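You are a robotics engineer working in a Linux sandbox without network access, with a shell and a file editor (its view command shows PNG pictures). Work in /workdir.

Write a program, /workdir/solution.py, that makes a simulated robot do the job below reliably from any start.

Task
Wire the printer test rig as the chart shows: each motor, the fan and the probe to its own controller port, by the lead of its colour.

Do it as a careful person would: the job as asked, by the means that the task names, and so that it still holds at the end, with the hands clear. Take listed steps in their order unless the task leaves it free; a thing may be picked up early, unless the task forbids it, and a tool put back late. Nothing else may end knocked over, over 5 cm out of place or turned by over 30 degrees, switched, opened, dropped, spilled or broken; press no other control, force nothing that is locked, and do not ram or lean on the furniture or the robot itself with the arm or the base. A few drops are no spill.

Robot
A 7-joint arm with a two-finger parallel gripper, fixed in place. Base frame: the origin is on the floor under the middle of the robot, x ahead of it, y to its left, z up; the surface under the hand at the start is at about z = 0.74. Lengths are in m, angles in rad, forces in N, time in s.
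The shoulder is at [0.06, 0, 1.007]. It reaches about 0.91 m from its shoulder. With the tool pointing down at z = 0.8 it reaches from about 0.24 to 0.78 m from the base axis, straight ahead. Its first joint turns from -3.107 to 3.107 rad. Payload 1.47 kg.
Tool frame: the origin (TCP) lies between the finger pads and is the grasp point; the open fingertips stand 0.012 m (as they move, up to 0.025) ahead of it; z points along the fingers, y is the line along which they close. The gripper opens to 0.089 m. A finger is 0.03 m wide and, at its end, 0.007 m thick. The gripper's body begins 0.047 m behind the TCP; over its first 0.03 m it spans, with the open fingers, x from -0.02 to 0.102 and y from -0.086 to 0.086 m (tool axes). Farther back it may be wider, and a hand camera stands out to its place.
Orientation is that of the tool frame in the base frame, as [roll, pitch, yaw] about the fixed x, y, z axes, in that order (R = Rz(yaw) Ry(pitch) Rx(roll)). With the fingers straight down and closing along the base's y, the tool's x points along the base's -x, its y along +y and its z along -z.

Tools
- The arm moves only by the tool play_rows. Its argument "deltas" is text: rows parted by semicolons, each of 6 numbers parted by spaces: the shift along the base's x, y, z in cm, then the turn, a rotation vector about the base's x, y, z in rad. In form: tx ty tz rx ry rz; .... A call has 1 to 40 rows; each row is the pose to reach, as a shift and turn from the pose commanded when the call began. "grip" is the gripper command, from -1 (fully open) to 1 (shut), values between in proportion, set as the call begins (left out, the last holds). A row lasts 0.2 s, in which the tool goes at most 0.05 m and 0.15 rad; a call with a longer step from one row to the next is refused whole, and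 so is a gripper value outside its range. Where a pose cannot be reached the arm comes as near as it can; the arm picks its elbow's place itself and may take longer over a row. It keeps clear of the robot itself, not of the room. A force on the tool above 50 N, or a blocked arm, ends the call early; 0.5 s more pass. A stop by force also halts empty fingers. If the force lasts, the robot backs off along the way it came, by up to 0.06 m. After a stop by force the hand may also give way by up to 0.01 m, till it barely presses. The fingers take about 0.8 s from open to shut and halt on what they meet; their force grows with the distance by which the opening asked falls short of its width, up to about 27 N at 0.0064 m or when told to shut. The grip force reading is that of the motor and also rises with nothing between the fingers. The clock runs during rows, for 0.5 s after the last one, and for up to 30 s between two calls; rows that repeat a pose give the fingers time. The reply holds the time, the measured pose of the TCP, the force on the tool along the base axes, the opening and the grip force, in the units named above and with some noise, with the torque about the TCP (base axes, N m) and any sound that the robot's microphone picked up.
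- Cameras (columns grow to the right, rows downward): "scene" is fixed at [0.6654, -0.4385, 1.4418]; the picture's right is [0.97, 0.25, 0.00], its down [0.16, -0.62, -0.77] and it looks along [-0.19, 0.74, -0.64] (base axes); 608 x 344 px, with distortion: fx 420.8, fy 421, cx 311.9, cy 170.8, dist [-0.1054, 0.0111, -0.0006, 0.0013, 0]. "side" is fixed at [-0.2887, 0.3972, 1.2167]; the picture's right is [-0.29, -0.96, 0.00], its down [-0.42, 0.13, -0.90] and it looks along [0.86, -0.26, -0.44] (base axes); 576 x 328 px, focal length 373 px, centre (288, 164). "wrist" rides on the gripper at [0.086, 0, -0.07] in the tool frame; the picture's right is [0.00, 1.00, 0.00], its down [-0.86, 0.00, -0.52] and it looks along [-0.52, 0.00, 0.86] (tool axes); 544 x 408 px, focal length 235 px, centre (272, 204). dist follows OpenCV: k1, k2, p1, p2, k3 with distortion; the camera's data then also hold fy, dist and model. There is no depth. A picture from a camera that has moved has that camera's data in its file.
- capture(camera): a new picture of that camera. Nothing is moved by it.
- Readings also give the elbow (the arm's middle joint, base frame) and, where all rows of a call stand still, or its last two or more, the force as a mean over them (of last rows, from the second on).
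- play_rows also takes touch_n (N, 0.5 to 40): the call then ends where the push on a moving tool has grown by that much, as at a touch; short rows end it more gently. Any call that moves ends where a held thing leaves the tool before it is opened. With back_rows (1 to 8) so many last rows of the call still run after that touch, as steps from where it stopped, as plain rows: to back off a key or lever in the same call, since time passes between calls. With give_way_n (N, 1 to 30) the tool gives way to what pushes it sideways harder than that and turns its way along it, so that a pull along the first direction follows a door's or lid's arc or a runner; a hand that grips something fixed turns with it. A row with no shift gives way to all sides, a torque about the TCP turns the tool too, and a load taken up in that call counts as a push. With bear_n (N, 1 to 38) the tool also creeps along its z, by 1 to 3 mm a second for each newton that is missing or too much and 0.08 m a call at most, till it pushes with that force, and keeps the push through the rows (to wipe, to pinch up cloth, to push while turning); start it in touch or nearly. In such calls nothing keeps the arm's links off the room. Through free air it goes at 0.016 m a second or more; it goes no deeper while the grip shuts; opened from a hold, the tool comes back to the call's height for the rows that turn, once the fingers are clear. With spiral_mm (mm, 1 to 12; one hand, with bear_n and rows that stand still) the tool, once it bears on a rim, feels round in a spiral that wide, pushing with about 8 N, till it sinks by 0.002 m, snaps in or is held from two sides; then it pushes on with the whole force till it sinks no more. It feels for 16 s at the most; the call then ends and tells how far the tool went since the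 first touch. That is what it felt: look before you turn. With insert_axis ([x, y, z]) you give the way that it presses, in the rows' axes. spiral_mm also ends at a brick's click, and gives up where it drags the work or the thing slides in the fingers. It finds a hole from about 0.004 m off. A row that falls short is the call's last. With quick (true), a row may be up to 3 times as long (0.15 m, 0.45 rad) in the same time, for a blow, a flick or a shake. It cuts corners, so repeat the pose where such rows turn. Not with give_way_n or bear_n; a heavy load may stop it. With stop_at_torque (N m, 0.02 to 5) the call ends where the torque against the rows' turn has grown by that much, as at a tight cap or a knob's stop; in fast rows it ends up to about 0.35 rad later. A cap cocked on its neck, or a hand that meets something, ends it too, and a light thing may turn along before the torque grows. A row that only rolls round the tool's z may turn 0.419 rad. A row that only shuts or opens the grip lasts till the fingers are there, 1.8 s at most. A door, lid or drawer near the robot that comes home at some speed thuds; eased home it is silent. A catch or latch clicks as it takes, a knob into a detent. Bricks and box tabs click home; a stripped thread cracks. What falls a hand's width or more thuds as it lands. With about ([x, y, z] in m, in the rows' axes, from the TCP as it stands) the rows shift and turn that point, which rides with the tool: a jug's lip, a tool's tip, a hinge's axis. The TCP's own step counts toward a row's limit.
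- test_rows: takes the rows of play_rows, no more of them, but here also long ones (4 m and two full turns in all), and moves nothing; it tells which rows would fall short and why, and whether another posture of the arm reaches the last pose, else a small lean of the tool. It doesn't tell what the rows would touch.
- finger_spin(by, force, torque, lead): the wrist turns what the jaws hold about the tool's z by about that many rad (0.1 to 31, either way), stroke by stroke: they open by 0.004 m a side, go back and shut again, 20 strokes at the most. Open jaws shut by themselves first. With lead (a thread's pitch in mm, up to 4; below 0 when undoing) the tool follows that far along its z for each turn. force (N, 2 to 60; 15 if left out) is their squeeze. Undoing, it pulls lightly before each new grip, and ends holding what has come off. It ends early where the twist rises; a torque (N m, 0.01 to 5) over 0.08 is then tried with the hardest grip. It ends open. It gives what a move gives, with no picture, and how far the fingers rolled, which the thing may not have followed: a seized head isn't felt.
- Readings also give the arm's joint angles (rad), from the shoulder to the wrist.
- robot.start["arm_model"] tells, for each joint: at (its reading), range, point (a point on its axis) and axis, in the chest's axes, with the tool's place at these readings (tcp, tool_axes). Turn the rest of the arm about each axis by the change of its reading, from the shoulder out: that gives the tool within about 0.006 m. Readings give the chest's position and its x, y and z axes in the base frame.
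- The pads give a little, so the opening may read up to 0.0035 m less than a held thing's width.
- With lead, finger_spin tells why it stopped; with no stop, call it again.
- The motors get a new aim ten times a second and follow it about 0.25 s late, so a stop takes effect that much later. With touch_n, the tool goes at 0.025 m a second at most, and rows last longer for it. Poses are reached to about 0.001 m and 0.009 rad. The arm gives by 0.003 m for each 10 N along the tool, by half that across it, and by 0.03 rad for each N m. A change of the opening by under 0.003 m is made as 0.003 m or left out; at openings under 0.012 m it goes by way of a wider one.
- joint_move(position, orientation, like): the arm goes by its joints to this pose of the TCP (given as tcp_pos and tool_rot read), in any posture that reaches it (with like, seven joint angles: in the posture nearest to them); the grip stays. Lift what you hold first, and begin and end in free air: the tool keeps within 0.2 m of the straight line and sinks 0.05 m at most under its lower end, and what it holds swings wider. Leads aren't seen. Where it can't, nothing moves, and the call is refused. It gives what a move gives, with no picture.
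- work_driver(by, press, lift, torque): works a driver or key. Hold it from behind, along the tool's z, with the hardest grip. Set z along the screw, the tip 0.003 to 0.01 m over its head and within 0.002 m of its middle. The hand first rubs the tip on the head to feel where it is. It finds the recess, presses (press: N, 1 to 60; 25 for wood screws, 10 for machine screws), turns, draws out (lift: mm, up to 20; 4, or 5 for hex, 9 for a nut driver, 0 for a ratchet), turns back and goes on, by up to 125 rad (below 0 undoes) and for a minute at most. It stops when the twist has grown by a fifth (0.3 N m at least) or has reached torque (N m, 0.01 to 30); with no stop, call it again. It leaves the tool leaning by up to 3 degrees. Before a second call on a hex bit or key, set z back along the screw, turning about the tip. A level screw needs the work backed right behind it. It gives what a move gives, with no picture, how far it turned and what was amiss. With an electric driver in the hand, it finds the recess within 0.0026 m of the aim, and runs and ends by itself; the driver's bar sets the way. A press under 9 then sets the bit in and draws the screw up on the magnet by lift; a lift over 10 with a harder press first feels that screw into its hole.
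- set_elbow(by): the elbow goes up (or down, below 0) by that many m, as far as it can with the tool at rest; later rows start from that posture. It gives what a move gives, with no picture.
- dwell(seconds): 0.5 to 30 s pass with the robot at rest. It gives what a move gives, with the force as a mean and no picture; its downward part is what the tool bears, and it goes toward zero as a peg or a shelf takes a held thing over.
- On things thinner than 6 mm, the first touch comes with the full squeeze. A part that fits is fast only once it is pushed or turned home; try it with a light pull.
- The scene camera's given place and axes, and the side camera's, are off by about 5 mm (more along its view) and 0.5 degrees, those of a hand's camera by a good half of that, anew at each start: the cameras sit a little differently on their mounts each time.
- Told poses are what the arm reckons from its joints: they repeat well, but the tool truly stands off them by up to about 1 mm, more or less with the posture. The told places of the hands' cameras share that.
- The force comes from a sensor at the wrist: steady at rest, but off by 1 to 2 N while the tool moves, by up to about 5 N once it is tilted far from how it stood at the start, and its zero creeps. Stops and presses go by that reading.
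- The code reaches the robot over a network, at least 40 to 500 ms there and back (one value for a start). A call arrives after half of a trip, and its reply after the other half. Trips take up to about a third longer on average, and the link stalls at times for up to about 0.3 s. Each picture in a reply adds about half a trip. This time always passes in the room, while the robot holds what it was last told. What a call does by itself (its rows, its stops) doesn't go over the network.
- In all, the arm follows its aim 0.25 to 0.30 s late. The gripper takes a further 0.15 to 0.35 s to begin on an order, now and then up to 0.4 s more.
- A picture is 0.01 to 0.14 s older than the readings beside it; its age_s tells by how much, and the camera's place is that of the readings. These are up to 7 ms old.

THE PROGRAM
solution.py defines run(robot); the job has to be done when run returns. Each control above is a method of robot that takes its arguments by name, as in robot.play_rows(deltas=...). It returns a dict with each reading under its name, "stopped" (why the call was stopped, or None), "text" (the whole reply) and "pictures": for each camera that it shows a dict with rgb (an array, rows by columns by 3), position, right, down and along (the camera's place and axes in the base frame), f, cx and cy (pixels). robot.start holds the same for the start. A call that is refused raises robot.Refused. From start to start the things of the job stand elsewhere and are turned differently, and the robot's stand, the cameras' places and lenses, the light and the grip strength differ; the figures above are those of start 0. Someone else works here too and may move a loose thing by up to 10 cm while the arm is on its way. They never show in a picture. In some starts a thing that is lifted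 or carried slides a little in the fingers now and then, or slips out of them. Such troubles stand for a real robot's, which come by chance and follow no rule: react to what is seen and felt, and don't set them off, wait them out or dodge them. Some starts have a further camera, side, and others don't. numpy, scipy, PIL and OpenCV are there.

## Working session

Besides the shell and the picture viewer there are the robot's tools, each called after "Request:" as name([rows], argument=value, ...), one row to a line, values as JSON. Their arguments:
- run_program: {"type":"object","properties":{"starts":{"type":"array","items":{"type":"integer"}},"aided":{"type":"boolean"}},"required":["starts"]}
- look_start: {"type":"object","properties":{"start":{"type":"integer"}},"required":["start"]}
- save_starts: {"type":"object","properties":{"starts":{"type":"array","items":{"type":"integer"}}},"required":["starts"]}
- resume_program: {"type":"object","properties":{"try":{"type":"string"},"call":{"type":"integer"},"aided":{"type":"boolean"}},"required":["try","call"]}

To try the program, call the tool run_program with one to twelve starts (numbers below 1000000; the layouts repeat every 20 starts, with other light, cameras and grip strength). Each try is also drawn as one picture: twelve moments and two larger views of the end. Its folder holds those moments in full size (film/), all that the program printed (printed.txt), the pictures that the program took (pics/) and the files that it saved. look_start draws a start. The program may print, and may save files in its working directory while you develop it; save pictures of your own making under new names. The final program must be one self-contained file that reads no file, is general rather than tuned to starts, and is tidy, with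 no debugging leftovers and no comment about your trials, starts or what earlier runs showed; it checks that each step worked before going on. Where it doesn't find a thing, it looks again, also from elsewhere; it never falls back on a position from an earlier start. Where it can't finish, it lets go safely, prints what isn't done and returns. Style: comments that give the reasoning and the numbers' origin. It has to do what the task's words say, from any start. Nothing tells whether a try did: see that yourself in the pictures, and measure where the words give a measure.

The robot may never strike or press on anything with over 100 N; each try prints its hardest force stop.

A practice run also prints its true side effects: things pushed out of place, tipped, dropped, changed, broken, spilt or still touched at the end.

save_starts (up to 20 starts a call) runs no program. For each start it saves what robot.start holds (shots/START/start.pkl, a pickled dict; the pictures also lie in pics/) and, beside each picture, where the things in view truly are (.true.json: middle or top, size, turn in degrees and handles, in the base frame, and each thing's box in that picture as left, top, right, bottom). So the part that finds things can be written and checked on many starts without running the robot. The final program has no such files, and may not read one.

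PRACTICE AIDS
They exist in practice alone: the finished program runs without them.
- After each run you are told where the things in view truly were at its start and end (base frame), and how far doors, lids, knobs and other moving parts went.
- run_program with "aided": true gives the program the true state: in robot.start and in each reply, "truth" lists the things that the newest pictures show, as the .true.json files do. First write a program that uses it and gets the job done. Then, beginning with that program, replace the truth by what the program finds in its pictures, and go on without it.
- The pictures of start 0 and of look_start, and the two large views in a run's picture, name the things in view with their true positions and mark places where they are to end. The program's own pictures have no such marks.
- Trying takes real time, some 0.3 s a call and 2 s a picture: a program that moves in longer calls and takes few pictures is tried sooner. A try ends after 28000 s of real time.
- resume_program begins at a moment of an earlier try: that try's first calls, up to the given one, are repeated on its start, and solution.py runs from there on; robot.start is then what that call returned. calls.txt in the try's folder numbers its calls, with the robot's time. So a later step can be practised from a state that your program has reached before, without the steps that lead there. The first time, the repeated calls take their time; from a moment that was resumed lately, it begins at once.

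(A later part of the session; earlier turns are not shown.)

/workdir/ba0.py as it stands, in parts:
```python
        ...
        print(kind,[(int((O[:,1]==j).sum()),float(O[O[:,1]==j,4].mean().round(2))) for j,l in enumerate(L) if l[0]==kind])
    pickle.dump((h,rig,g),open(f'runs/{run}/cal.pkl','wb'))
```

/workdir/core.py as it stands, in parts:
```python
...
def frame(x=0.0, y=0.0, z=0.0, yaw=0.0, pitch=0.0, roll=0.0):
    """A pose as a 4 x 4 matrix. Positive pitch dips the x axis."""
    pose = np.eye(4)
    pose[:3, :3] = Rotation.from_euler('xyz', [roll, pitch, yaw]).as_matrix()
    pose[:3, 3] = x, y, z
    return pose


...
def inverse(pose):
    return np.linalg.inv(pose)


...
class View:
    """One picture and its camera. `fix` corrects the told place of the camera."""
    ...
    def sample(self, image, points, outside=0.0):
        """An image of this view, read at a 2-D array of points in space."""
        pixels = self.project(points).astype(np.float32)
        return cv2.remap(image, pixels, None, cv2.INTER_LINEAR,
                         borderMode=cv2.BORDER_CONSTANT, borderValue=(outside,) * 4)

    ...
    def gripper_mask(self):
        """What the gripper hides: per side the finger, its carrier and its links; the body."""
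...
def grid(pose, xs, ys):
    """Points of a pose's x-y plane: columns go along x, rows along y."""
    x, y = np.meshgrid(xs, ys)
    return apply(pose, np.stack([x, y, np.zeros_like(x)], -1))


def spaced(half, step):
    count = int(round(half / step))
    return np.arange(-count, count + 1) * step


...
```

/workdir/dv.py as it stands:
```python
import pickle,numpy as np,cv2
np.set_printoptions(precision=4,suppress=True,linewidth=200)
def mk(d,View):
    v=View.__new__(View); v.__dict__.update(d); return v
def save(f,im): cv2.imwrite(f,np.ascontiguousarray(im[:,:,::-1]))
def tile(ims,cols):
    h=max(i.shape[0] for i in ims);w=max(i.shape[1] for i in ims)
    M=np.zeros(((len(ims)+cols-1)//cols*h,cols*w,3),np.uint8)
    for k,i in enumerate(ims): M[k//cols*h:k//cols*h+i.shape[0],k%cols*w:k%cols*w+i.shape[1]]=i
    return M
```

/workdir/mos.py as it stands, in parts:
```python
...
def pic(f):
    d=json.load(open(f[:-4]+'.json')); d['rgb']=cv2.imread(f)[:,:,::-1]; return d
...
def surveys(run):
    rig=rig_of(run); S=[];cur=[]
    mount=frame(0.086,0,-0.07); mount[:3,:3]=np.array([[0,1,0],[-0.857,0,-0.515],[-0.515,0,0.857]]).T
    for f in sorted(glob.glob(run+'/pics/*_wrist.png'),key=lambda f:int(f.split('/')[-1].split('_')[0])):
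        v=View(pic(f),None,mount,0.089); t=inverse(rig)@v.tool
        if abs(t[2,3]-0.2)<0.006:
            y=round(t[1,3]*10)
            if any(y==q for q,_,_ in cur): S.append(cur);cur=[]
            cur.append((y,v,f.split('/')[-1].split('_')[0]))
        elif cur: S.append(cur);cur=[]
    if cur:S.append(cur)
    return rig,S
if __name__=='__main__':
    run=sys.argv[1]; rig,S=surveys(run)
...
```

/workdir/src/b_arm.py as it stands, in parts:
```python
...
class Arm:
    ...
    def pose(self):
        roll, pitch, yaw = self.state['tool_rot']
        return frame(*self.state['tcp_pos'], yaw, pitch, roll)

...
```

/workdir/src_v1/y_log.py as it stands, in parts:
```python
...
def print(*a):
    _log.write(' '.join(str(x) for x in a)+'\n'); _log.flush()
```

View /workdir/v/a.png

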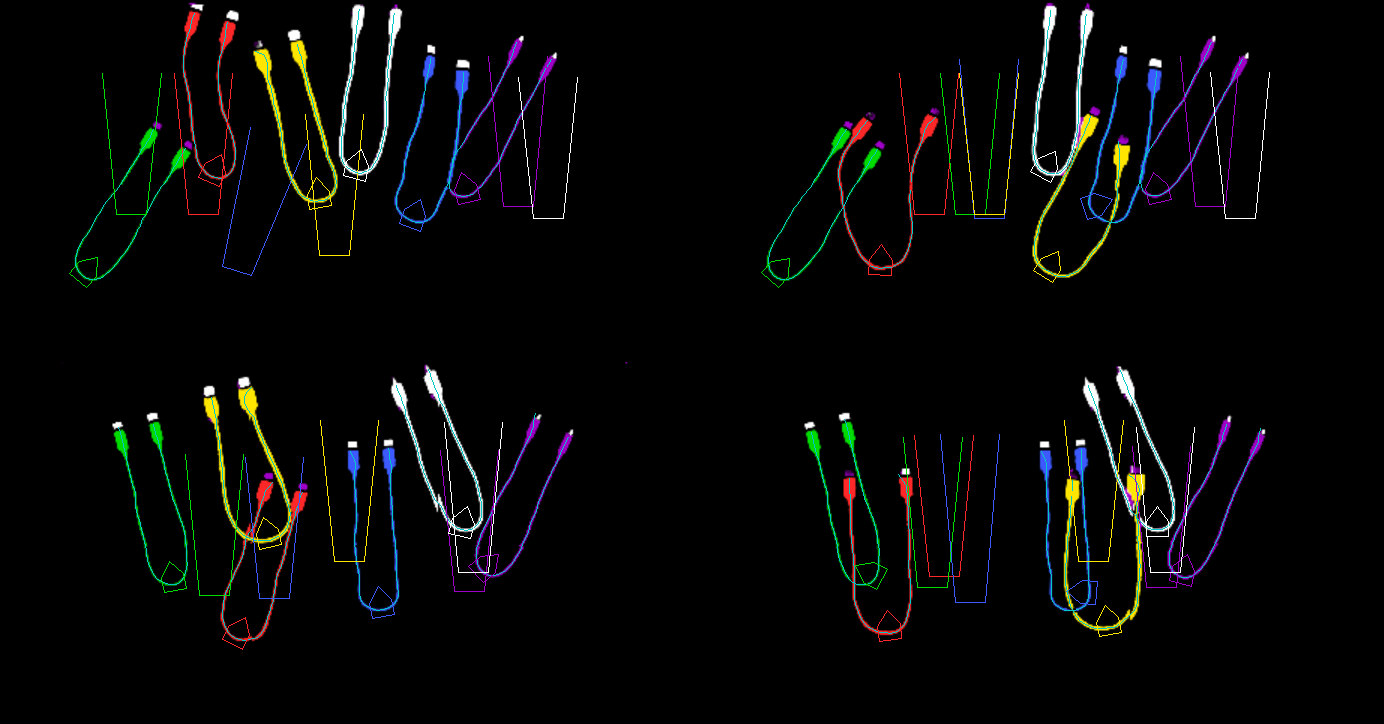

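Request:
run_program(starts=[40,42,44,47,49])

```text
start 40: the program ran to its end; ended at 1853 s after 847 calls; force stops 0; side effects: none; picture: runs/012_start40/film.png
truly, at the start (base frame, m): red lead middle [0.369, 0.362, 0.743]; red plug middle [0.445, 0.466, 0.746], turned -61.0 degrees; red plug middle [0.468, 0.424, 0.746], turned -61.0 degrees; green lead middle [0.184, 0.345, 0.743]; green plug middle [0.298, 0.396, 0.746], turned -77.0 degrees; green plug middle [0.309, 0.349, 0.746], turned -77.0 degrees; blue lead middle [0.534, 0.111, 0.744]; blue plug middle [0.627, 0.201, 0.746], turned -56.0 degrees; blue plug middle [0.645, 0.156, 0.746], turned -50.0 degrees; yellow lead middle [0.434, 0.247, 0.743]; yellow plug middle [0.476, 0.365, 0.746], turned -31.0 degrees; yellow plug middle [0.518, 0.34, 0.746], turned -31.0 degrees; black lead middle [0.613, 0.076, 0.744]; black plug middle [0.722, 0.133, 0.746], turned -70.0 degrees; black plug middle [0.736, 0.087, 0.746], turned -74.0 degrees; white lead middle [0.523, 0.219, 0.743]
truly, at the end (base frame, m): red lead middle [0.396, 0.391, 0.757]; red plug middle [0.384, 0.554, 0.766], turned -43.0 degrees; red plug middle [0.543, 0.395, 0.766], turned -45.0 degrees; green lead middle [0.42, 0.354, 0.752]; green plug middle [0.437, 0.5, 0.766], turned -43.0 degrees; green plug middle [0.566, 0.37, 0.766], turned -47.0 degrees; blue lead middle [0.458, 0.313, 0.751]; blue plug middle [0.49, 0.447, 0.766], turned -43.0 degrees; blue plug middle [0.591, 0.346, 0.766], turned -46.0 degrees; yellow lead middle [0.582, 0.189, 0.75]; yellow plug middle [0.616, 0.322, 0.766], turned -44.0 degrees; yellow plug middle [0.716, 0.222, 0.766], turned -46.0 degrees; black lead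 middle [0.619, 0.156, 0.751]; black plug middle [0.638, 0.297, 0.766], turned -44.0 degrees; black plug middle [0.768, 0.167, 0.766], turned -46.0 degrees; white lead middle [0.664, 0.119, 0.753]

start 42: the program ran to its end; ended at 1857 s after 999 calls; force stops 0; side effects: none; picture: runs/012_start42/film.png
truly, at the start (base frame, m): red lead middle [0.339, -0.13, 0.743]; red plug middle [0.463, -0.116, 0.746], turned -95.0 degrees; red plug middle [0.459, -0.164, 0.746], turned -95.0 degrees; green lead middle [0.284, -0.098, 0.744]; green plug middle [0.388, -0.029, 0.746], turned -68.0 degrees; green plug middle [0.407, -0.073, 0.746], turned -67.0 degrees; blue lead middle [0.379, -0.404, 0.743]; blue plug middle [0.48, -0.338, 0.746], turned -61.0 degrees; blue plug middle [0.504, -0.38, 0.746], turned -61.0 degrees; yellow lead middle [0.5, -0.161, 0.743]; yellow plug middle [0.594, -0.084, 0.746], turned -97.0 degrees; yellow plug middle [0.587, -0.131, 0.746], turned -97.0 degrees; black lead middle [0.484, -0.654, 0.743]; black plug middle [0.572, -0.567, 0.746], turned -56.0 degrees; black plug middle [0.598, -0.607, 0.746], turned -56.0 degrees; white lead middle [0.338, -0.483, 0.743]
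truly, at the end (base frame, m): red lead middle [0.504, -0.092, 0.754]; red plug middle [0.613, 0.02, 0.766], turned -88.0 degrees; red plug middle [0.613, -0.205, 0.766], turned -90.0 degrees; green lead middle [0.498, -0.154, 0.757]; green plug middle [0.612, -0.056, 0.766], turned -87.0 degrees; green plug middle [0.612, -0.239, 0.766], turned -91.0 degrees; blue lead middle [0.496, -0.188, 0.751]; blue plug middle [0.613, -0.13, 0.766], turned -90.0 degrees; blue plug middle [0.613, -0.273, 0.766], turned -92.0 degrees; yellow lead middle [0.509, -0.346, 0.766]; yellow plug middle [0.613, -0.45, 0.766], turned 90.0 degrees; yellow plug middle [0.613, -0.307, 0.766], turned 90.0 degrees; black lead middle [0.476, -0.651, 0.743]; black plug middle [0.561, -0.57, 0.746], turned -67.0 degrees; black plug middle [0.598, -0.607, 0.746], turned -58.0 degrees; white lead middle [0.503, -0.488, 0.752]

start 44: the program ran to its end; ended at 1353 s after 692 calls; force stops 0; side effects: none; picture: runs/012_start44/film.png
truly, at the start (base frame, m): red lead middle [0.35, -0.307, 0.743]; red plug middle [0.439, -0.395, 0.746], turned -145.0 degrees; red plug middle [0.399, -0.421, 0.746], turned -145.0 degrees; green lead middle [0.421, -0.216, 0.743]; green plug middle [0.543, -0.245, 0.746], turned -114.0 degrees; green plug middle [0.523, -0.289, 0.746], turned -114.0 degrees; blue lead middle [0.149, -0.364, 0.744]; blue plug middle [0.245, -0.449, 0.746], turned -143.0 degrees; blue plug middle [0.193, -0.483, 0.746], turned -151.0 degrees; yellow lead middle [0.242, -0.29, 0.743]; yellow plug middle [0.318, -0.382, 0.746], turned -152.0 degrees; yellow plug middle [0.284, -0.412, 0.746], turned -157.0 degrees; black lead middle [-0.081, -0.597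, 0.743]; black plug middle [0.041, -0.62, 0.746], turned -112.0 degrees; black plug middle [0.023, -0.664, 0.746], turned -112.0 degrees; white lead middle [0.24, -0.435, 0.743]
truly, at the end (base frame, m): red lead middle [0.396, -0.316, 0.752]; red plug middle [0.553, -0.313, 0.766], turned -133.0 degrees; red plug middle [0.395, -0.472, 0.766], turned -136.0 degrees; green lead middle [0.355, -0.352, 0.76]; green plug middle [0.5, -0.366, 0.766], turned -135.0 degrees; green plug middle [0.371, -0.496, 0.766], turned -135.0 degrees; blue lead middle [0.315, -0.384, 0.753]; blue plug middle [0.448, -0.419, 0.766], turned -134.0 degrees; blue plug middle [0.347, -0.52, 0.766], turned -136.0 degrees; yellow lead middle [0.19, -0.509, 0.751]; yellow plug middle [0.323, -0.545, 0.766], turned -134.0 degrees; yellow plug middle [0.221, -0.645, 0.766], turned -137.0 degrees; black lead middle [0.151, -0.553, 0.753]; black plug middle [0.297, -0.567, 0.766], turned -134.0 degrees; black plug middle [0.168, -0.697, 0.766], turned -136.0 degrees; white lead middle [0.125, -0.589, 0.757]

start 47: the program ran to its end; ended at 1546 s after 857 calls; force stops 0; side effects: none; picture: runs/012_start47/film.png
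truly, at the start (base frame, m): red lead middle [0.472, -0.114, 0.747]; red plug middle [0.588, -0.072, 0.746], turned -80.0 degrees; red plug middle [0.596, -0.12, 0.746], turned -80.0 degrees; green lead middle [0.283, -0.011, 0.741]; green plug middle [0.404, 0.023, 0.746], turned -85.0 degrees; green plug middle [0.407, -0.025, 0.746], turned -85.0 degrees; blue lead middle [0.415, -0.316, 0.744]; blue plug middle [0.526, -0.256, 0.746], turned -72.0 degrees; blue plug middle [0.539, -0.303, 0.746], turned -74.0 degrees; yellow lead middle [0.374, -0.123, 0.743]; yellow plug middle [0.496, -0.149, 0.746], turned -113.0 degrees; yellow plug middle [0.477, -0.194, 0.746], turned -113.0 degrees; black lead middle [0.478, -0.432, 0.743]; black plug middle [0.601, -0.408, 0.746], turned -95.0 degrees; black plug middle [0.597, -0.456, 0.746], turned -95.0 degrees; white lead middle [0.403, -0.349, 0.744]
truly, at the end (base frame, m): red lead middle [0.504, -0.043, 0.755]; red plug middle [0.612, 0.07, 0.766], turned -89.0 degrees; red plug middle [0.613, -0.155, 0.766], turned -91.0 degrees; green lead middle [0.498, -0.101, 0.754]; green plug middle [0.612, -0.005, 0.766], turned -89.0 degrees; green plug middle [0.613, -0.189, 0.766], turned -91.0 degrees; blue lead middle [0.495, -0.152, 0.754]; blue plug middle [0.613, -0.08, 0.766], turned -91.0 degrees; blue plug middle [0.613, -0.223, 0.766], turned -91.0 degrees; yellow lead middle [0.501, -0.327, 0.759]; yellow plug middle [0.613, -0.257, 0.766], turned -90.0 degrees; yellow plug middle [0.613, -0.4, 0.766], turned -91.0 degrees; black lead middle [0.499, -0.389, 0.752]; black plug middle [0.611, -0.291, 0.766], turned -90.0 degrees; black plug middle [0.611, -0.475, 0.766], turned -91.0 degrees; white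 lead middle [0.504, -0.44, 0.754]

start 49: the program ran to its end; ended at 2168 s after 940 calls; force stops 0; side effects: none; picture: runs/012_start49/film.png
truly, at the start (base frame, m): red lead middle [0.498, 0.326, 0.744]; red plug middle [0.603, 0.398, 0.746], turned -64.0 degrees; red plug middle [0.617, 0.353, 0.746], turned -67.0 degrees; green lead middle [0.395, 0.432, 0.743]; green plug middle [0.49, 0.514, 0.746], turned -60.0 degrees; green plug middle [0.514, 0.473, 0.746], turned -60.0 degrees; blue lead middle [0.537, 0.058, 0.742]; blue plug middle [0.636, 0.049, 0.746], turned -75.0 degrees; blue plug middle [0.649, 0.003, 0.746], turned -75.0 degrees; yellow lead middle [0.523, 0.26, 0.744]; yellow plug middle [0.647, 0.266, 0.746], turned -94.0 degrees; yellow plug middle [0.641, 0.219, 0.746], turned -99.0 degrees; black lead middle [0.389, -0.028, 0.743]; black plug middle [0.513, -0.026, 0.746], turned -100.0 degrees; black plug middle [0.504, -0.074, 0.746], turned -100.0 degrees; white lead middle [0.471, 0.003, 0.743]
truly, at the end (base frame, m): red lead middle [0.555, 0.408, 0.753]; red plug middle [0.663, 0.52, 0.766], turned -88.0 degrees; red plug middle [0.663, 0.295, 0.766], turned -91.0 degrees; green lead middle [0.548, 0.356, 0.751]; green plug middle [0.663, 0.445, 0.766], turned -88.0 degrees; green plug middle [0.662, 0.261, 0.766], turned -91.0 degrees; blue lead middle [0.557, 0.332, 0.756]; blue plug middle [0.663, 0.37, 0.766], turned -89.0 degrees; blue plug middle [0.663, 0.227, 0.766], turned -90.0 degrees; yellow lead middle [0.545, 0.129, 0.765]; yellow plug middle [0.663, 0.193, 0.766], turned -90.0 degrees; yellow plug middle [0.663, 0.05, 0.766], turned -89.0 degrees; black lead middle [0.555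, 0.066, 0.76]; black plug middle [0.661, 0.159, 0.766], turned -48.0 degrees; black plug middle [0.661, -0.025, 0.766], turned -21.0 degrees; white lead middle [0.562, 0.032, 0.753]
```

```bash
cd /workdir && cat > lg.py <<'E'
import sys,re
for run in sys.argv[1:]:
    out=[]
    for l in open(run+'/log.txt'):
        l=l.strip(); w=l.split()
        if l.startswith('SURVEY'): out.append(' | '+w[1])
        elif l.startswith('LAY'): out.append(' '+w[1][:3]+('~' if w[2]=='end' else ''))
        elif l.startswith('WIRE'): out.append(' '+w[1][0])
        elif l.startswith('TROUBLE'): out.append(' !'+' '.join(w[1:]).replace('the ','')[:32])
        elif l.startswith('push False'): out.append('?')
        elif l.startswith(('DONE','NOT','Trouble','Traceback','solution.')) or 'Error' in l or 'Refused' in l: out.append(' '+l[:90])
    print(run[-7:],''.join(out))
E
python3 lg.py runs/012*; cat runs/012_start44/log.txt | cut -c1-210
```

```text
start40  | 0 red !it has slipped out of fingers 0. | 1 gre d p | 2 whi !it has slipped out of fingers 0. | 3 yel p !a plug does not lie free | 4 yel~ d | 5 blu p d | 6 bla d p | 7 whi !it has slipped out of fingers 0. | 8 red d p !fingers landed on something 0.01 | 9 red~ p | 10 whi !it has slipped out of fingers 0. | 11 whi !a plug does not lie free | 12 whi p d | 13 DONE 12 1852.6
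start42  | 0 whi d p | 1 blu p d | 2 gre p d | 3 yel !fingers did not get cable alone | 4 red !it has slipped out of fingers 0. | 5 red d p !fingers landed on something 0.00 | 6 red~ p | 7 yel d !fingers did not get plug alone | 8 bla !fingers did not get cable alone | 9 bla !fingers did not get cable alone | 10 yel d !fingers did not get plug alone | 11 yel !fingers did not get cable alone | 12 bla !fingers did not get cable alone | 13 yel !a plug does not lie free | 14 bla !fingers did not get cable alone | 15 yel d p !fingers did not get plug alone | 16 yel~ p | 17 bla !fingers did not get cable alone | 18 bla !fingers did not get cable alone | 19 bla !fingers did not get cable alone DONE 10 1856.8
start44  | 0 red p d | 1 yel d p | 2 blu d p | 3 bla p d | 4 whi d !a plug does not lie free | 5 whi~ p | 6 gre p d !fingers did not get plug alone | 7 gre~ !lead is caught: stopped in row 6 | 8 gre~ d | 9 DONE 12 1353.0
start47  | 0 bla !a plug does not lie free | 1 red d p | 2 gre p d | 3 yel !it has slipped out of fingers 0. | 4 blu p !fingers landed on something 0.00 | 5 bla d p | 6 yel p d | 7 blu !a plug does not lie free | 8 blu p d !fingers landed on something 0.01 | 9 blu~ d | 10 whi d !a plug does not lie free | 11 whi~ p | 12 DONE 12 1546.1
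start49  | 0 whi !it has slipped out of fingers 0. | 1 red !it has slipped out of fingers 0. | 2 bla !it has slipped out of fingers 0. | 3 blu !a plug does not lie free | 4 gre d p | 5 whi !it has slipped out of fingers 0. | 6 red d p !fingers landed on something 0.01 | 7 red~ p? | 8 yel !fingers did not get cable alone | 9 bla p d | 10 whi d p | 11 blu d p | 12 yel !it has slipped out of fingers 0. | 13 yel !a plug does not lie free | 14 yel p d | 15 DONE 12 2167.5
rig [ 0.34  -0.536  0.74 ] -0.7849687285924689
SURVEY 0 46 0.0 0.0 0.0 0.0 0.0 0.0 0.0 0.0 0.0 0.0 0.1 0.0
  costs {'red': 0.01, 'gre': 0.1, 'blu': 0.08, 'yel': 0.01, 'bla': 0.01, 'whi': 0.03}
LAY red bend [-0.237  0.184] -13 -> [-0.285  0.175] 0 0.223
  cable 0.0011 0.0032
  plugs [(array([-0.104,  0.235]), -1, True, False), (array([-0.096,  0.127]), -1, True, False)]
WIRE port
  grip False -0.0 0.0153
  touch -9.7 -> -4.2 
  push True -4.2:-12,11,5 -4.2:-16,9,6 -2.1:-17,7,4 -0.1:-19,6,5
  plugs [(array([-0.098,  0.236]), 33, True, False)]
WIRE device
  grip False -0.0001 0.0148
  touch -10.3 -> -4.1  it sank and bears again, or is held from two sides; the commanded pose i
  push True -4.1:-2,-0,-1 -4.0:-8,-1,2 -4.0:-14,-2,4 -3.9:-20,-3,5 -3.8:-26,-3,6 0.4:-21,-1,1
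SURVEY 1 246 *0.9 *0.9 0.0 0.0 0.0 0.0 0.0 0.0 0.0 0.0 0.1 0.0
  costs {'gre': 0.11, 'blu': 0.03, 'yel': 0.01, 'bla': 0.03, 'whi': 0.03}
LAY yellow bend [-0.325  0.117] -9 -> [-0.285 -0.12 ] 0 0.223
  cable 0.0017 0.0032
  plugs [(array([-0.108, -0.085]), -12, True, False), (array([-0.097, -0.163]), -2, True, False)]
WIRE device
  grip False 0.0003 0.0148
  touch -12.0 -> -1.8  it sank and bears again, or is held from two sides; the commanded pose i
  push True -1.8:-1,0,-0
  plugs [(array([-0.093, -0.076]), 16, True, False)]
WIRE port
  grip False -0.0002 0.0148
  touch -11.5 -> -3.8 
  push True -3.8:-12,13,-1 -3.7:-17,11,2 -3.7:-22,10,3 0.3:-20,8,2
SURVEY 2 420 *0.9 *0.9 0.0 0.0 0.0 0.0 *0.9 *1.0 0.0 0.0 0.1 0.0
  costs {'gre': 0.12, 'blu': 0.02, 'bla': 0.03, 'whi': 0.04}
LAY blue bend [-0.339  0.005] -20 -> [-0.285  0.115] 0 0.223
  cable 0.0008 0.0036
  plugs [(array([-0.101,  0.164]), -10, True, False), (array([-0.092,  0.069]), -1, True, False)]
WIRE device
  grip False 0.0004 0.0148
  touch -11.0 -> -3.8 
  push True -3.8:-5,-3,4 -3.7:-12,-3,4 -1.9:-14,-2,5
  plugs [(array([-0.085,  0.066]), -18, True, False)]
WIRE port
  grip False 0.0002 0.0153
  touch -13.6 -> -5.4  it sank and bears again, or is held from two sides; the commanded pose i
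  push True -5.4:-1,0,1 -5.5:-7,1,4 -4.4:-14,1,7 -0.8:-10,-0,3
SURVEY 3 608 *0.9 *0.9 0.0 0.0 *1.0 *0.9 *1.0 *1.0 0.0 0.0 0.1 0.0
  costs {'gre': 0.12, 'bla': 0.01, 'whi': 0.02}
LAY black bend [-0.333 -0.372] 25 -> [-0.285 -0.145] 0 0.223
  cable 0.0016 0.0032
  plugs [(array([-0.098, -0.187]), 5, True, False), (array([-0.102, -0.091]), -5, True, False)]
WIRE port
  grip False 0.0004 0.012
  touch -9.1 -> -2.5  it sank and bears again, or is held from two sides; the commanded pose i
  push True -2.5:-1,0,-0
  plugs [(array([-0.093, -0.189]), -24, True, False)]
WIRE device
  grip False -0.0004 0.012
  touch -11.0 -> -1.6  it sank and bears again, or is held from two sides; the commanded pose i
  push True -1.6:-3,0,-0
SURVEY 4 778 *0.9 *0.9 0.0 0.0 *0.9 *0.9 *0.9 *1.0 *1.0 *0.9 0.1 0.0
  costs {'gre': 0.09, 'whi': 0.03}
LAY white bend [-0.221  0.034] -16 -> [-0.285 -0.22 ] 0 0.223
  cable 0.0016 0.0032
  plugs [(array([-0.104, -0.17 ]), -8, True, False), (array([-0.105, -0.276]), -1, True, False)]
WIRE device
  grip False -0.0002 0.012
  touch -10.6 -> -0.9  it sank and bears again, or is held from two sides; the commanded pose i
  push True -0.9:-1,-0,-0
  plugs [(array([-0.101, -0.163]), 16, True, True)]
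TROUBLE a plug does not lie free
SURVEY 5 905 *0.9 *0.9 0.0 0.0 *0.9 *0.9 *1.0 *1.0 *0.9 *0.9 0.0 *0.9
  costs {'gre': 0.13, 'whi': 0.05}
LAY white end [-0.188 -0.2  ] 37 -> [-0.165 -0.105] 0 0.125
  cable 0.0017 0.0032
  plugs [(array([-0.078, -0.093]), 5, True, False)]
WIRE port
  grip False -0.0001 0.012
  touch -13.2 -> -7.1  it sank and bears again, or is held from two sides; the commanded pose i
  push True -7.1:-1,1,-0 -7.0:-9,2,2 -7.0:-18,2,4 -6.9:-24,4,5 -4.3:-23,2,2 -0.7:-24,2,1
SURVEY 6 1025 *0.9 *0.9 0.0 0.0 *0.9 *0.9 *1.0 *1.0 *0.9 *0.9 *1.0 *1.0
  costs {'gre': 0.11}
LAY green bend [-0.229  0.241] 81 -> [-0.305  0.14 ] 0 0.247
  cable 0.0006 0.0036
  plugs [(array([-0.218,  0.073]), 8, True, False), (array([-0.142,  0.166]), 2, True, False)]
WIRE port
  grip False -0.0002 0.0153
  touch -9.0 -> 3.6  it sank and bears again, or is held from two sides; the commanded pose i
  push True 3.6:3,-0,-2
  plugs [(array([-0.138,  0.172]), 53, True, False)]
WIRE device
  grip False 0.0001 0.012
TROUBLE the fingers did not get the plug alone
SURVEY 7 1164 *0.9 *0.9 *0.9 0.0 *0.9 *0.9 *1.0 *1.0 *0.9 *0.9 *1.0 *0.9
  costs {'gre': 0.23}
LAY green end [-0.208  0.041] 64 -> [-0.195  0.13 ] 34 0.179
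  cable 0.0016 0.0032
TROUBLE the lead is caught: stopped in row 6: the force on the tool changed by as much as was asked; the commanded pos
SURVEY 8 1232 *0.9 *0.9 *0.9 0.0 *0.9 *0.9 *1.0 *1.0 *0.9 *0.9 *1.0 *1.0
  costs {'gre': 0.08}
LAY green end [-0.126  0.089] 112 -> [-0.14   0.235] 0 0.077
  cable 0.0042 0.0028
  plugs [(array([-0.109,  0.235]), 9, True, False)]
WIRE device
  grip False 0.0001 0.0148
  touch -10.4 -> -4.6 
  push True -4.6:-10,13,4 -4.6:-16,10,5 -4.4:-23,8,7 -0.1:-17,7,3
SURVEY 9 1353 *0.9 *0.9 *0.9 *0.9 *1.0 *0.9 *1.0 *1.0 *0.9 *0.9 *1.0 *1.0
DONE 12 1353.0
```

```bash
cd /workdir && grep -h -B2 "slipped" runs/012*/log.txt | grep -v "^--" | cut -c1-120; grep -h -B2 "cable alone" runs/012_start42/log.txt runs/012_start49/log.txt| grep -v "^--\|TROUBLE" | cut -c1-120; grep -A7 "push False" runs/012_start49/log.txt | cut -c1-300 | head -5
cat > mos2.py <<'E'
# mos2.py run:idx,idx ... full surveys
from mos import *
def load(run):
    rig,fix,mount=pickle.load(open(run+'/cal.pkl','rb'))
    fs=sorted(glob.glob(run+'/pics/*_wrist.png'),key=lambda f:int(f.split('/')[-1].split('_')[0]))
    S=[];cur=[]
    for f in fs+[None]:
        ok=False
        if f:
            v=View(pic(f),fix,mount,0.089); v.call=int(f.split('/')[-1].split('_')[0]); ok=abs((inverse(rig)@v.tool)[2,3]-0.2)<0.006
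        if cur and (not ok or v.call-cur[-1].call>9 or len(cur)==6): S.append(cur); cur=[]
        if ok: cur.append(v)
    return rig,S
def mosaic2(vs,rig,step=0.0016):
    pts=grid(rig@frame(-0.185,0,0.006,yaw=-np.pi/2,roll=np.pi),spaced(0.41,step),spaced(0.215,step))
    best=np.full(pts.shape[:2],1e9); im=np.zeros(pts.shape,np.uint8)
    for v in vs:
        d=np.linalg.norm(pts-v.pose[:3,3],axis=-1)+v.sample(v.gripper_mask().astype(np.float32),pts,5.0)
        m=d<best; im[m]=v.sample(v.rgb,pts)[m]; best=np.minimum(best,d)
    return im
def full(run):
    rig,fix,mount=pickle.load(open(run+'/cal.pkl','rb'))
    fs=sorted(glob.glob(run+'/pics/*_wrist.png'),key=lambda f:int(f.split('/')[-1].split('_')[0]))
    V=[]
    for f in fs:
        d=json.load(open(f[:-4]+'.json')); d['rgb']=np.zeros((1,1,3),np.uint8); t=inverse(rig)@View(d,fix,mount).tool
        V.append((f,t[:3,3]))
    S=[];i=0
    while i+6<=len(V):
        P=np.array([p for _,p in V[i:i+6]])
        if (abs(P[:,2]-0.2)<0.006).all() and P[0,0]>-0.14 and P[1,0]<-0.2 and P[2,0]<-0.2 and P[5,0]<-0.2:
            vs=[]
            for f,_ in V[i:i+6]:
                v=View(pic(f),fix,mount,0.089); v.call=int(f.split('/')[-1].split('_')[0]); vs.append(v)
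            S.append(vs); i+=6
        else: i+=1
    return rig,S
def R(a): return glob.glob('runs/'+a.replace('s','_start'))[0]
if __name__=='__main__':
    ims=[]
    for a in sys.argv[1:]:
        run,sel=a.split(':'); run=R(run); rig,S=full(run)
        for i in sel.split(','):
            i=min(int(i),len(S)-1)
            im=mosaic2(S[i],rig); cv2.putText(im,'%s #%d call %s'%(run.split('start')[1],i,S[i][0].call),(3,262),0,.5,(0,0,0)); ims.append(im)
    save('v/a.png',tile(ims,3))
E
python3 mos2.py 012s40:0,1,3,4,7,8,9,10,11,12,13 012s42:6,8,11,14
```

```text
LAY red bend [-0.226  0.191] -51 -> [-0.3   0.19] 0 0.235
  cable 0.0021 0.0031
TROUBLE it has slipped out of the fingers 0.0012
LAY white bend [-0.229 -0.014] -8 -> [-0.3   -0.265] 0 0.223
  cable 0.0021 0.0029
TROUBLE it has slipped out of the fingers 0.0012
LAY white bend [-0.345 -0.255] -5 -> [-0.285 -0.22 ] 0 0.223
  cable 0.0019 0.0031
TROUBLE it has slipped out of the fingers 0.0012
LAY white bend [-0.33 -0.24] 7 -> [-0.28  -0.145] 0 0.229
  cable 0.0021 0.0031
TROUBLE it has slipped out of the fingers 0.0012
LAY red bend [-0.363  0.17 ] -18 -> [-0.29   0.285] 0 0.223
  cable 0.0022 0.003
TROUBLE it has slipped out of the fingers 0.0015
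LAY yellow bend [-0.323  0.147] -27 -> [-0.35  -0.025] 0 0.223
  cable 0.0016 0.0028
TROUBLE it has slipped out of the fingers 0.0012
LAY white bend [-0.263 -0.167] -75 -> [-0.285 -0.27 ] 0 0.223
  cable 0.0016 0.0028
TROUBLE it has slipped out of the fingers 0.0015
LAY red bend [-0.248  0.088] 4 -> [-0.285  0.145] 0 0.223
  cable 0.0016 0.0028
TROUBLE it has slipped out of the fingers 0.0015
LAY black bend [-0.345 -0.204] -76 -> [-0.29 -0.09] 0 0.241
  cable 0.0013 0.0028
TROUBLE it has slipped out of the fingers 0.0015
LAY white bend [-0.275 -0.316] 61 -> [-0.285 -0.2  ] 0 0.223
  cable 0.0015 0.0031
TROUBLE it has slipped out of the fingers 0.0015
LAY yellow bend [-0.244  0.144] -46 -> [-0.29  -0.095] 0 0.223
  cable 0.0014 0.0028
TROUBLE it has slipped out of the fingers 0.0009
LAY yellow bend [-0.156  0.053] 75 -> [-0.28  -0.105] 0 0.235
  cable 0.0042 0.0
LAY black bend [-0.197 -0.372] -49 -> [-0.33 -0.15] 0 0.265
  cable 0.0047 0.0
LAY black bend [-0.175 -0.361] -54 -> [-0.31  -0.085] -26 0.289
  cable 0.0052 0.0
LAY yellow bend [-0.338 -0.086] 1 -> [-0.28  -0.105] 0 0.223
  cable 0.005 0.0
LAY black bend [-0.212 -0.388] -13 -> [-0.295 -0.115] 0 0.241
  cable 0.0067 0.0
LAY black bend [-0.169 -0.341] -55 -> [-0.305 -0.025] -34 0.313
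  cable 0.0046 0.0
LAY black bend [-0.191 -0.352] -49 -> [-0.31  -0.085] -26 0.289
  cable 0.0043 0.0
LAY black bend [-0.212 -0.366] -41 -> [-0.33 -0.15] 0 0.265
  cable 0.0041 0.0004
LAY black bend [-0.174 -0.337] -49 -> [-0.305 -0.04 ] -34 0.313
  cable 0.0034 0.0015
LAY yellow bend [-0.306  0.111] -107 -> [-0.31  -0.095] 0 0.247
  cable 0.0014 0.0
  push False -7.4:-1,0,-1 -7.4:-8,-1,2 -7.4:-16,-3,6 -7.3:-22,-5,7 -6.9:-25,-4,6 -6.8:-29,-4,7 -6.3:-32,-4,6 -5.9:-33,-3,4 -4.7:-33,-2,2 -3.9:-35,-2,1 -2.2:-34,-2,1 -1.6:-35,-2,-0 -0.3:-34,-1,-1 3.5:-35,-2,-2 3.5:-38,-2,-0 3.5:-41,-3,1 3.6:-46,-3,3
  push True -4.8:-0,3,-0 -4.1:-7,2,1 -4.2:-11,1,3 -2.7:-14,1,3 -2.7:-19,-0,4 1.3:-16,2,3
SURVEY 8 1065 *0.9 *0.9 *0.9 *0.8 0.0 0.0 0.0 0.0 0.0 0.0 0.0 0.0
  costs {'blu': 0.15, 'yel': 0.19, 'bla': 0.14, 'whi': 0.11}
LAY yellow bend [-0.306  0.111] -107 -> [-0.31  -0.095] 0 0.247
```

View /workdir/v/a.png

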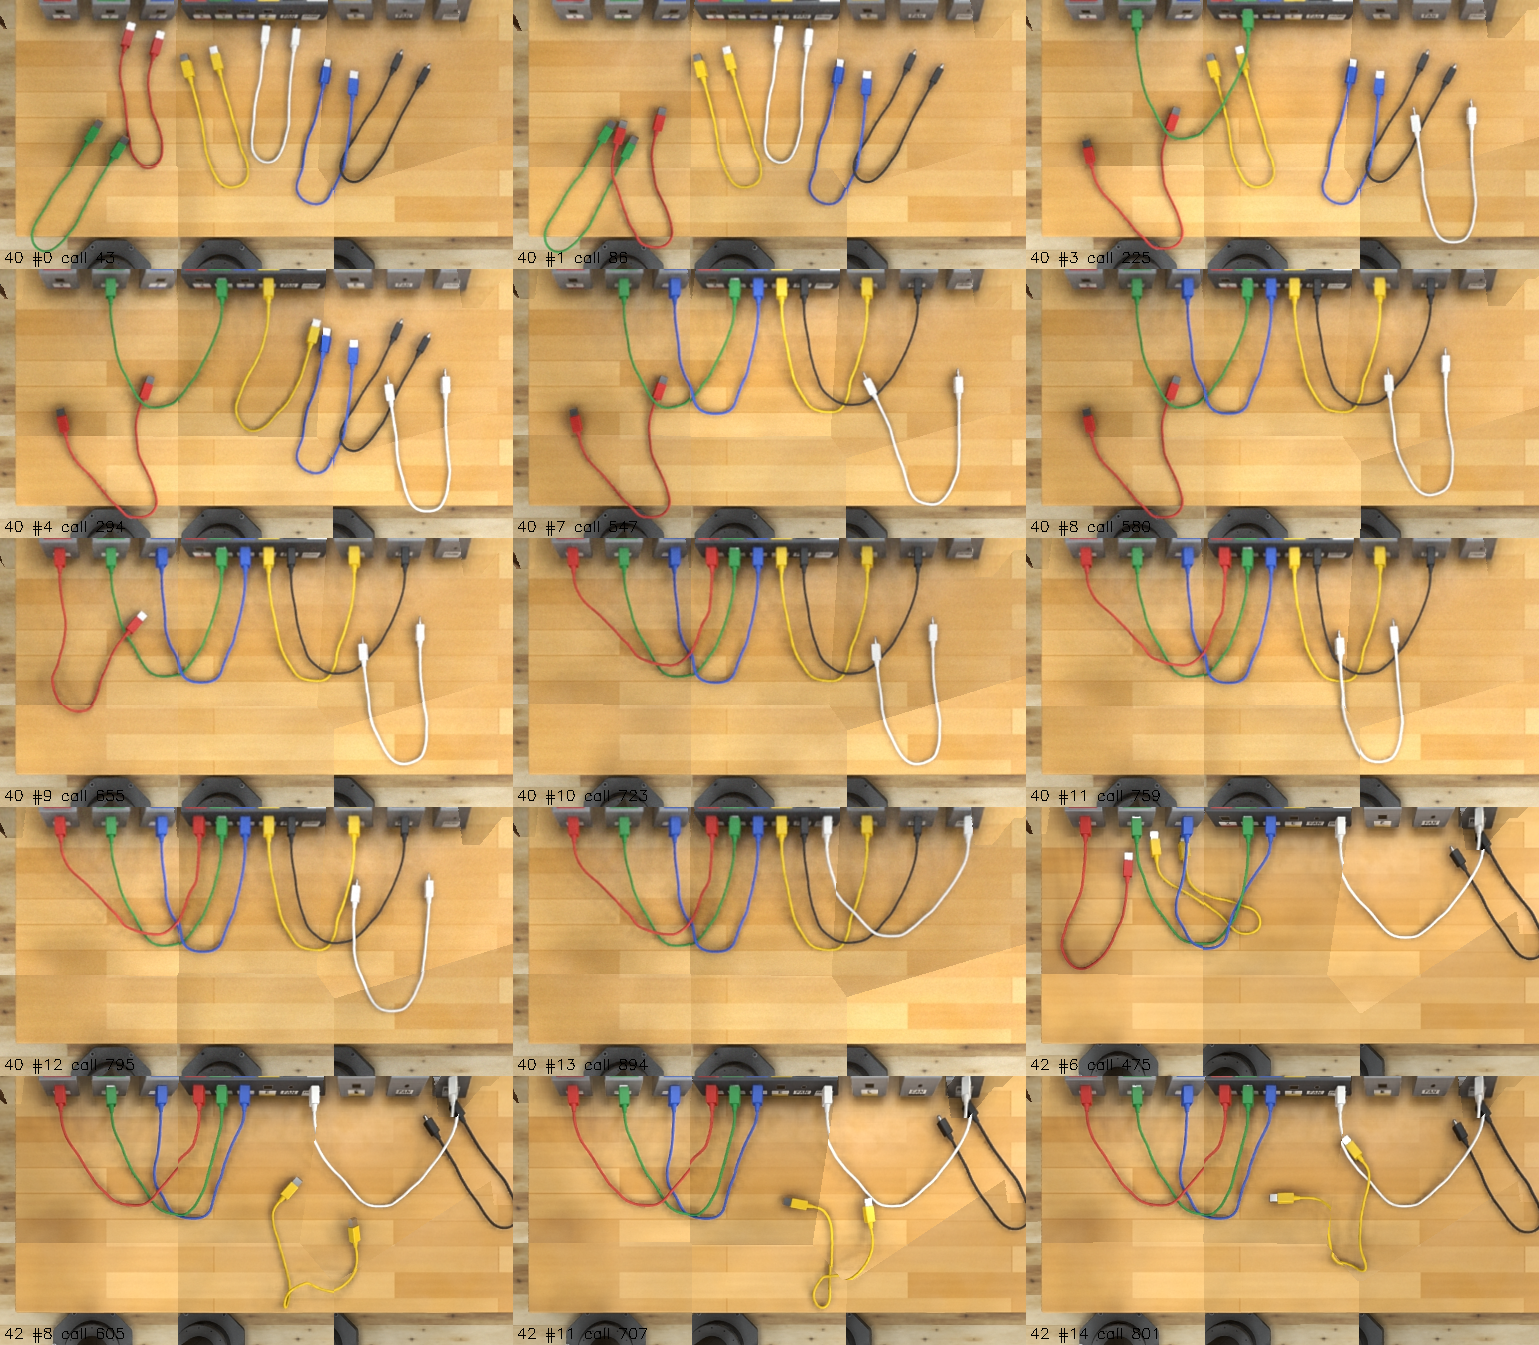

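```bash
cd /workdir && grep -A6 "LAY yellow" runs/012_start42/log.txt | grep -v "SURVEY\|costs\|^--" | cut -c1-150 | head -30; python3 mos2.py 012s42:0,3,7 012s47:0,1,4,5,7,8,9,11 012s49:0,1,2,3
```

```text
LAY yellow bend [-0.156  0.053] 75 -> [-0.28  -0.105] 0 0.235
  cable 0.0042 0.0
TROUBLE the fingers did not get the cable alone
LAY red bend [-0.363  0.17 ] -18 -> [-0.29   0.285] 0 0.223
  cable 0.0022 0.003
LAY yellow bend [-0.142  0.038] 116 -> [-0.315 -0.065] 0 0.253
  cable 0.0024 0.003
  plugs [(array([-0.156, -0.051]), -40, True, False), (array([-0.227, -0.158]), 1, True, False)]
WIRE device
  wide 0.0189
  grip True 0.0045 0.0189
TROUBLE the fingers did not get the plug alone
LAY yellow bend [-0.311 -0.106] -16 -> [-0.28  -0.105] 0 0.223
  cable 0.0017 0.003
  plugs [(array([-0.175, -0.049]), 79, True, False), (array([-0.193, -0.158]), 9, True, False)]
WIRE device
  wide 0.0189
  grip False 0.004 0.0189
TROUBLE the fingers did not get the plug alone
LAY yellow bend [-0.338 -0.086] 1 -> [-0.28  -0.105] 0 0.223
  cable 0.005 0.0
TROUBLE the fingers did not get the cable alone
LAY black bend [-0.212 -0.388] -13 -> [-0.295 -0.115] 0 0.241
  cable 0.0067 0.0
LAY yellow bend [-0.318 -0.072] -89 -> [-0.28  -0.105] 0 0.229
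  cable 0.0024 0.0033
  plugs [(array([-0.165, -0.006]), 90, True, False), (array([-0.093, -0.116]), 39, True, True)]
TROUBLE a plug does not lie free
LAY black bend [-0.169 -0.341] -55 -> [-0.305 -0.025] -34 0.313
LAY yellow bend [-0.258 -0.13 ] 105 -> [-0.32  -0.055] 0 0.229
```

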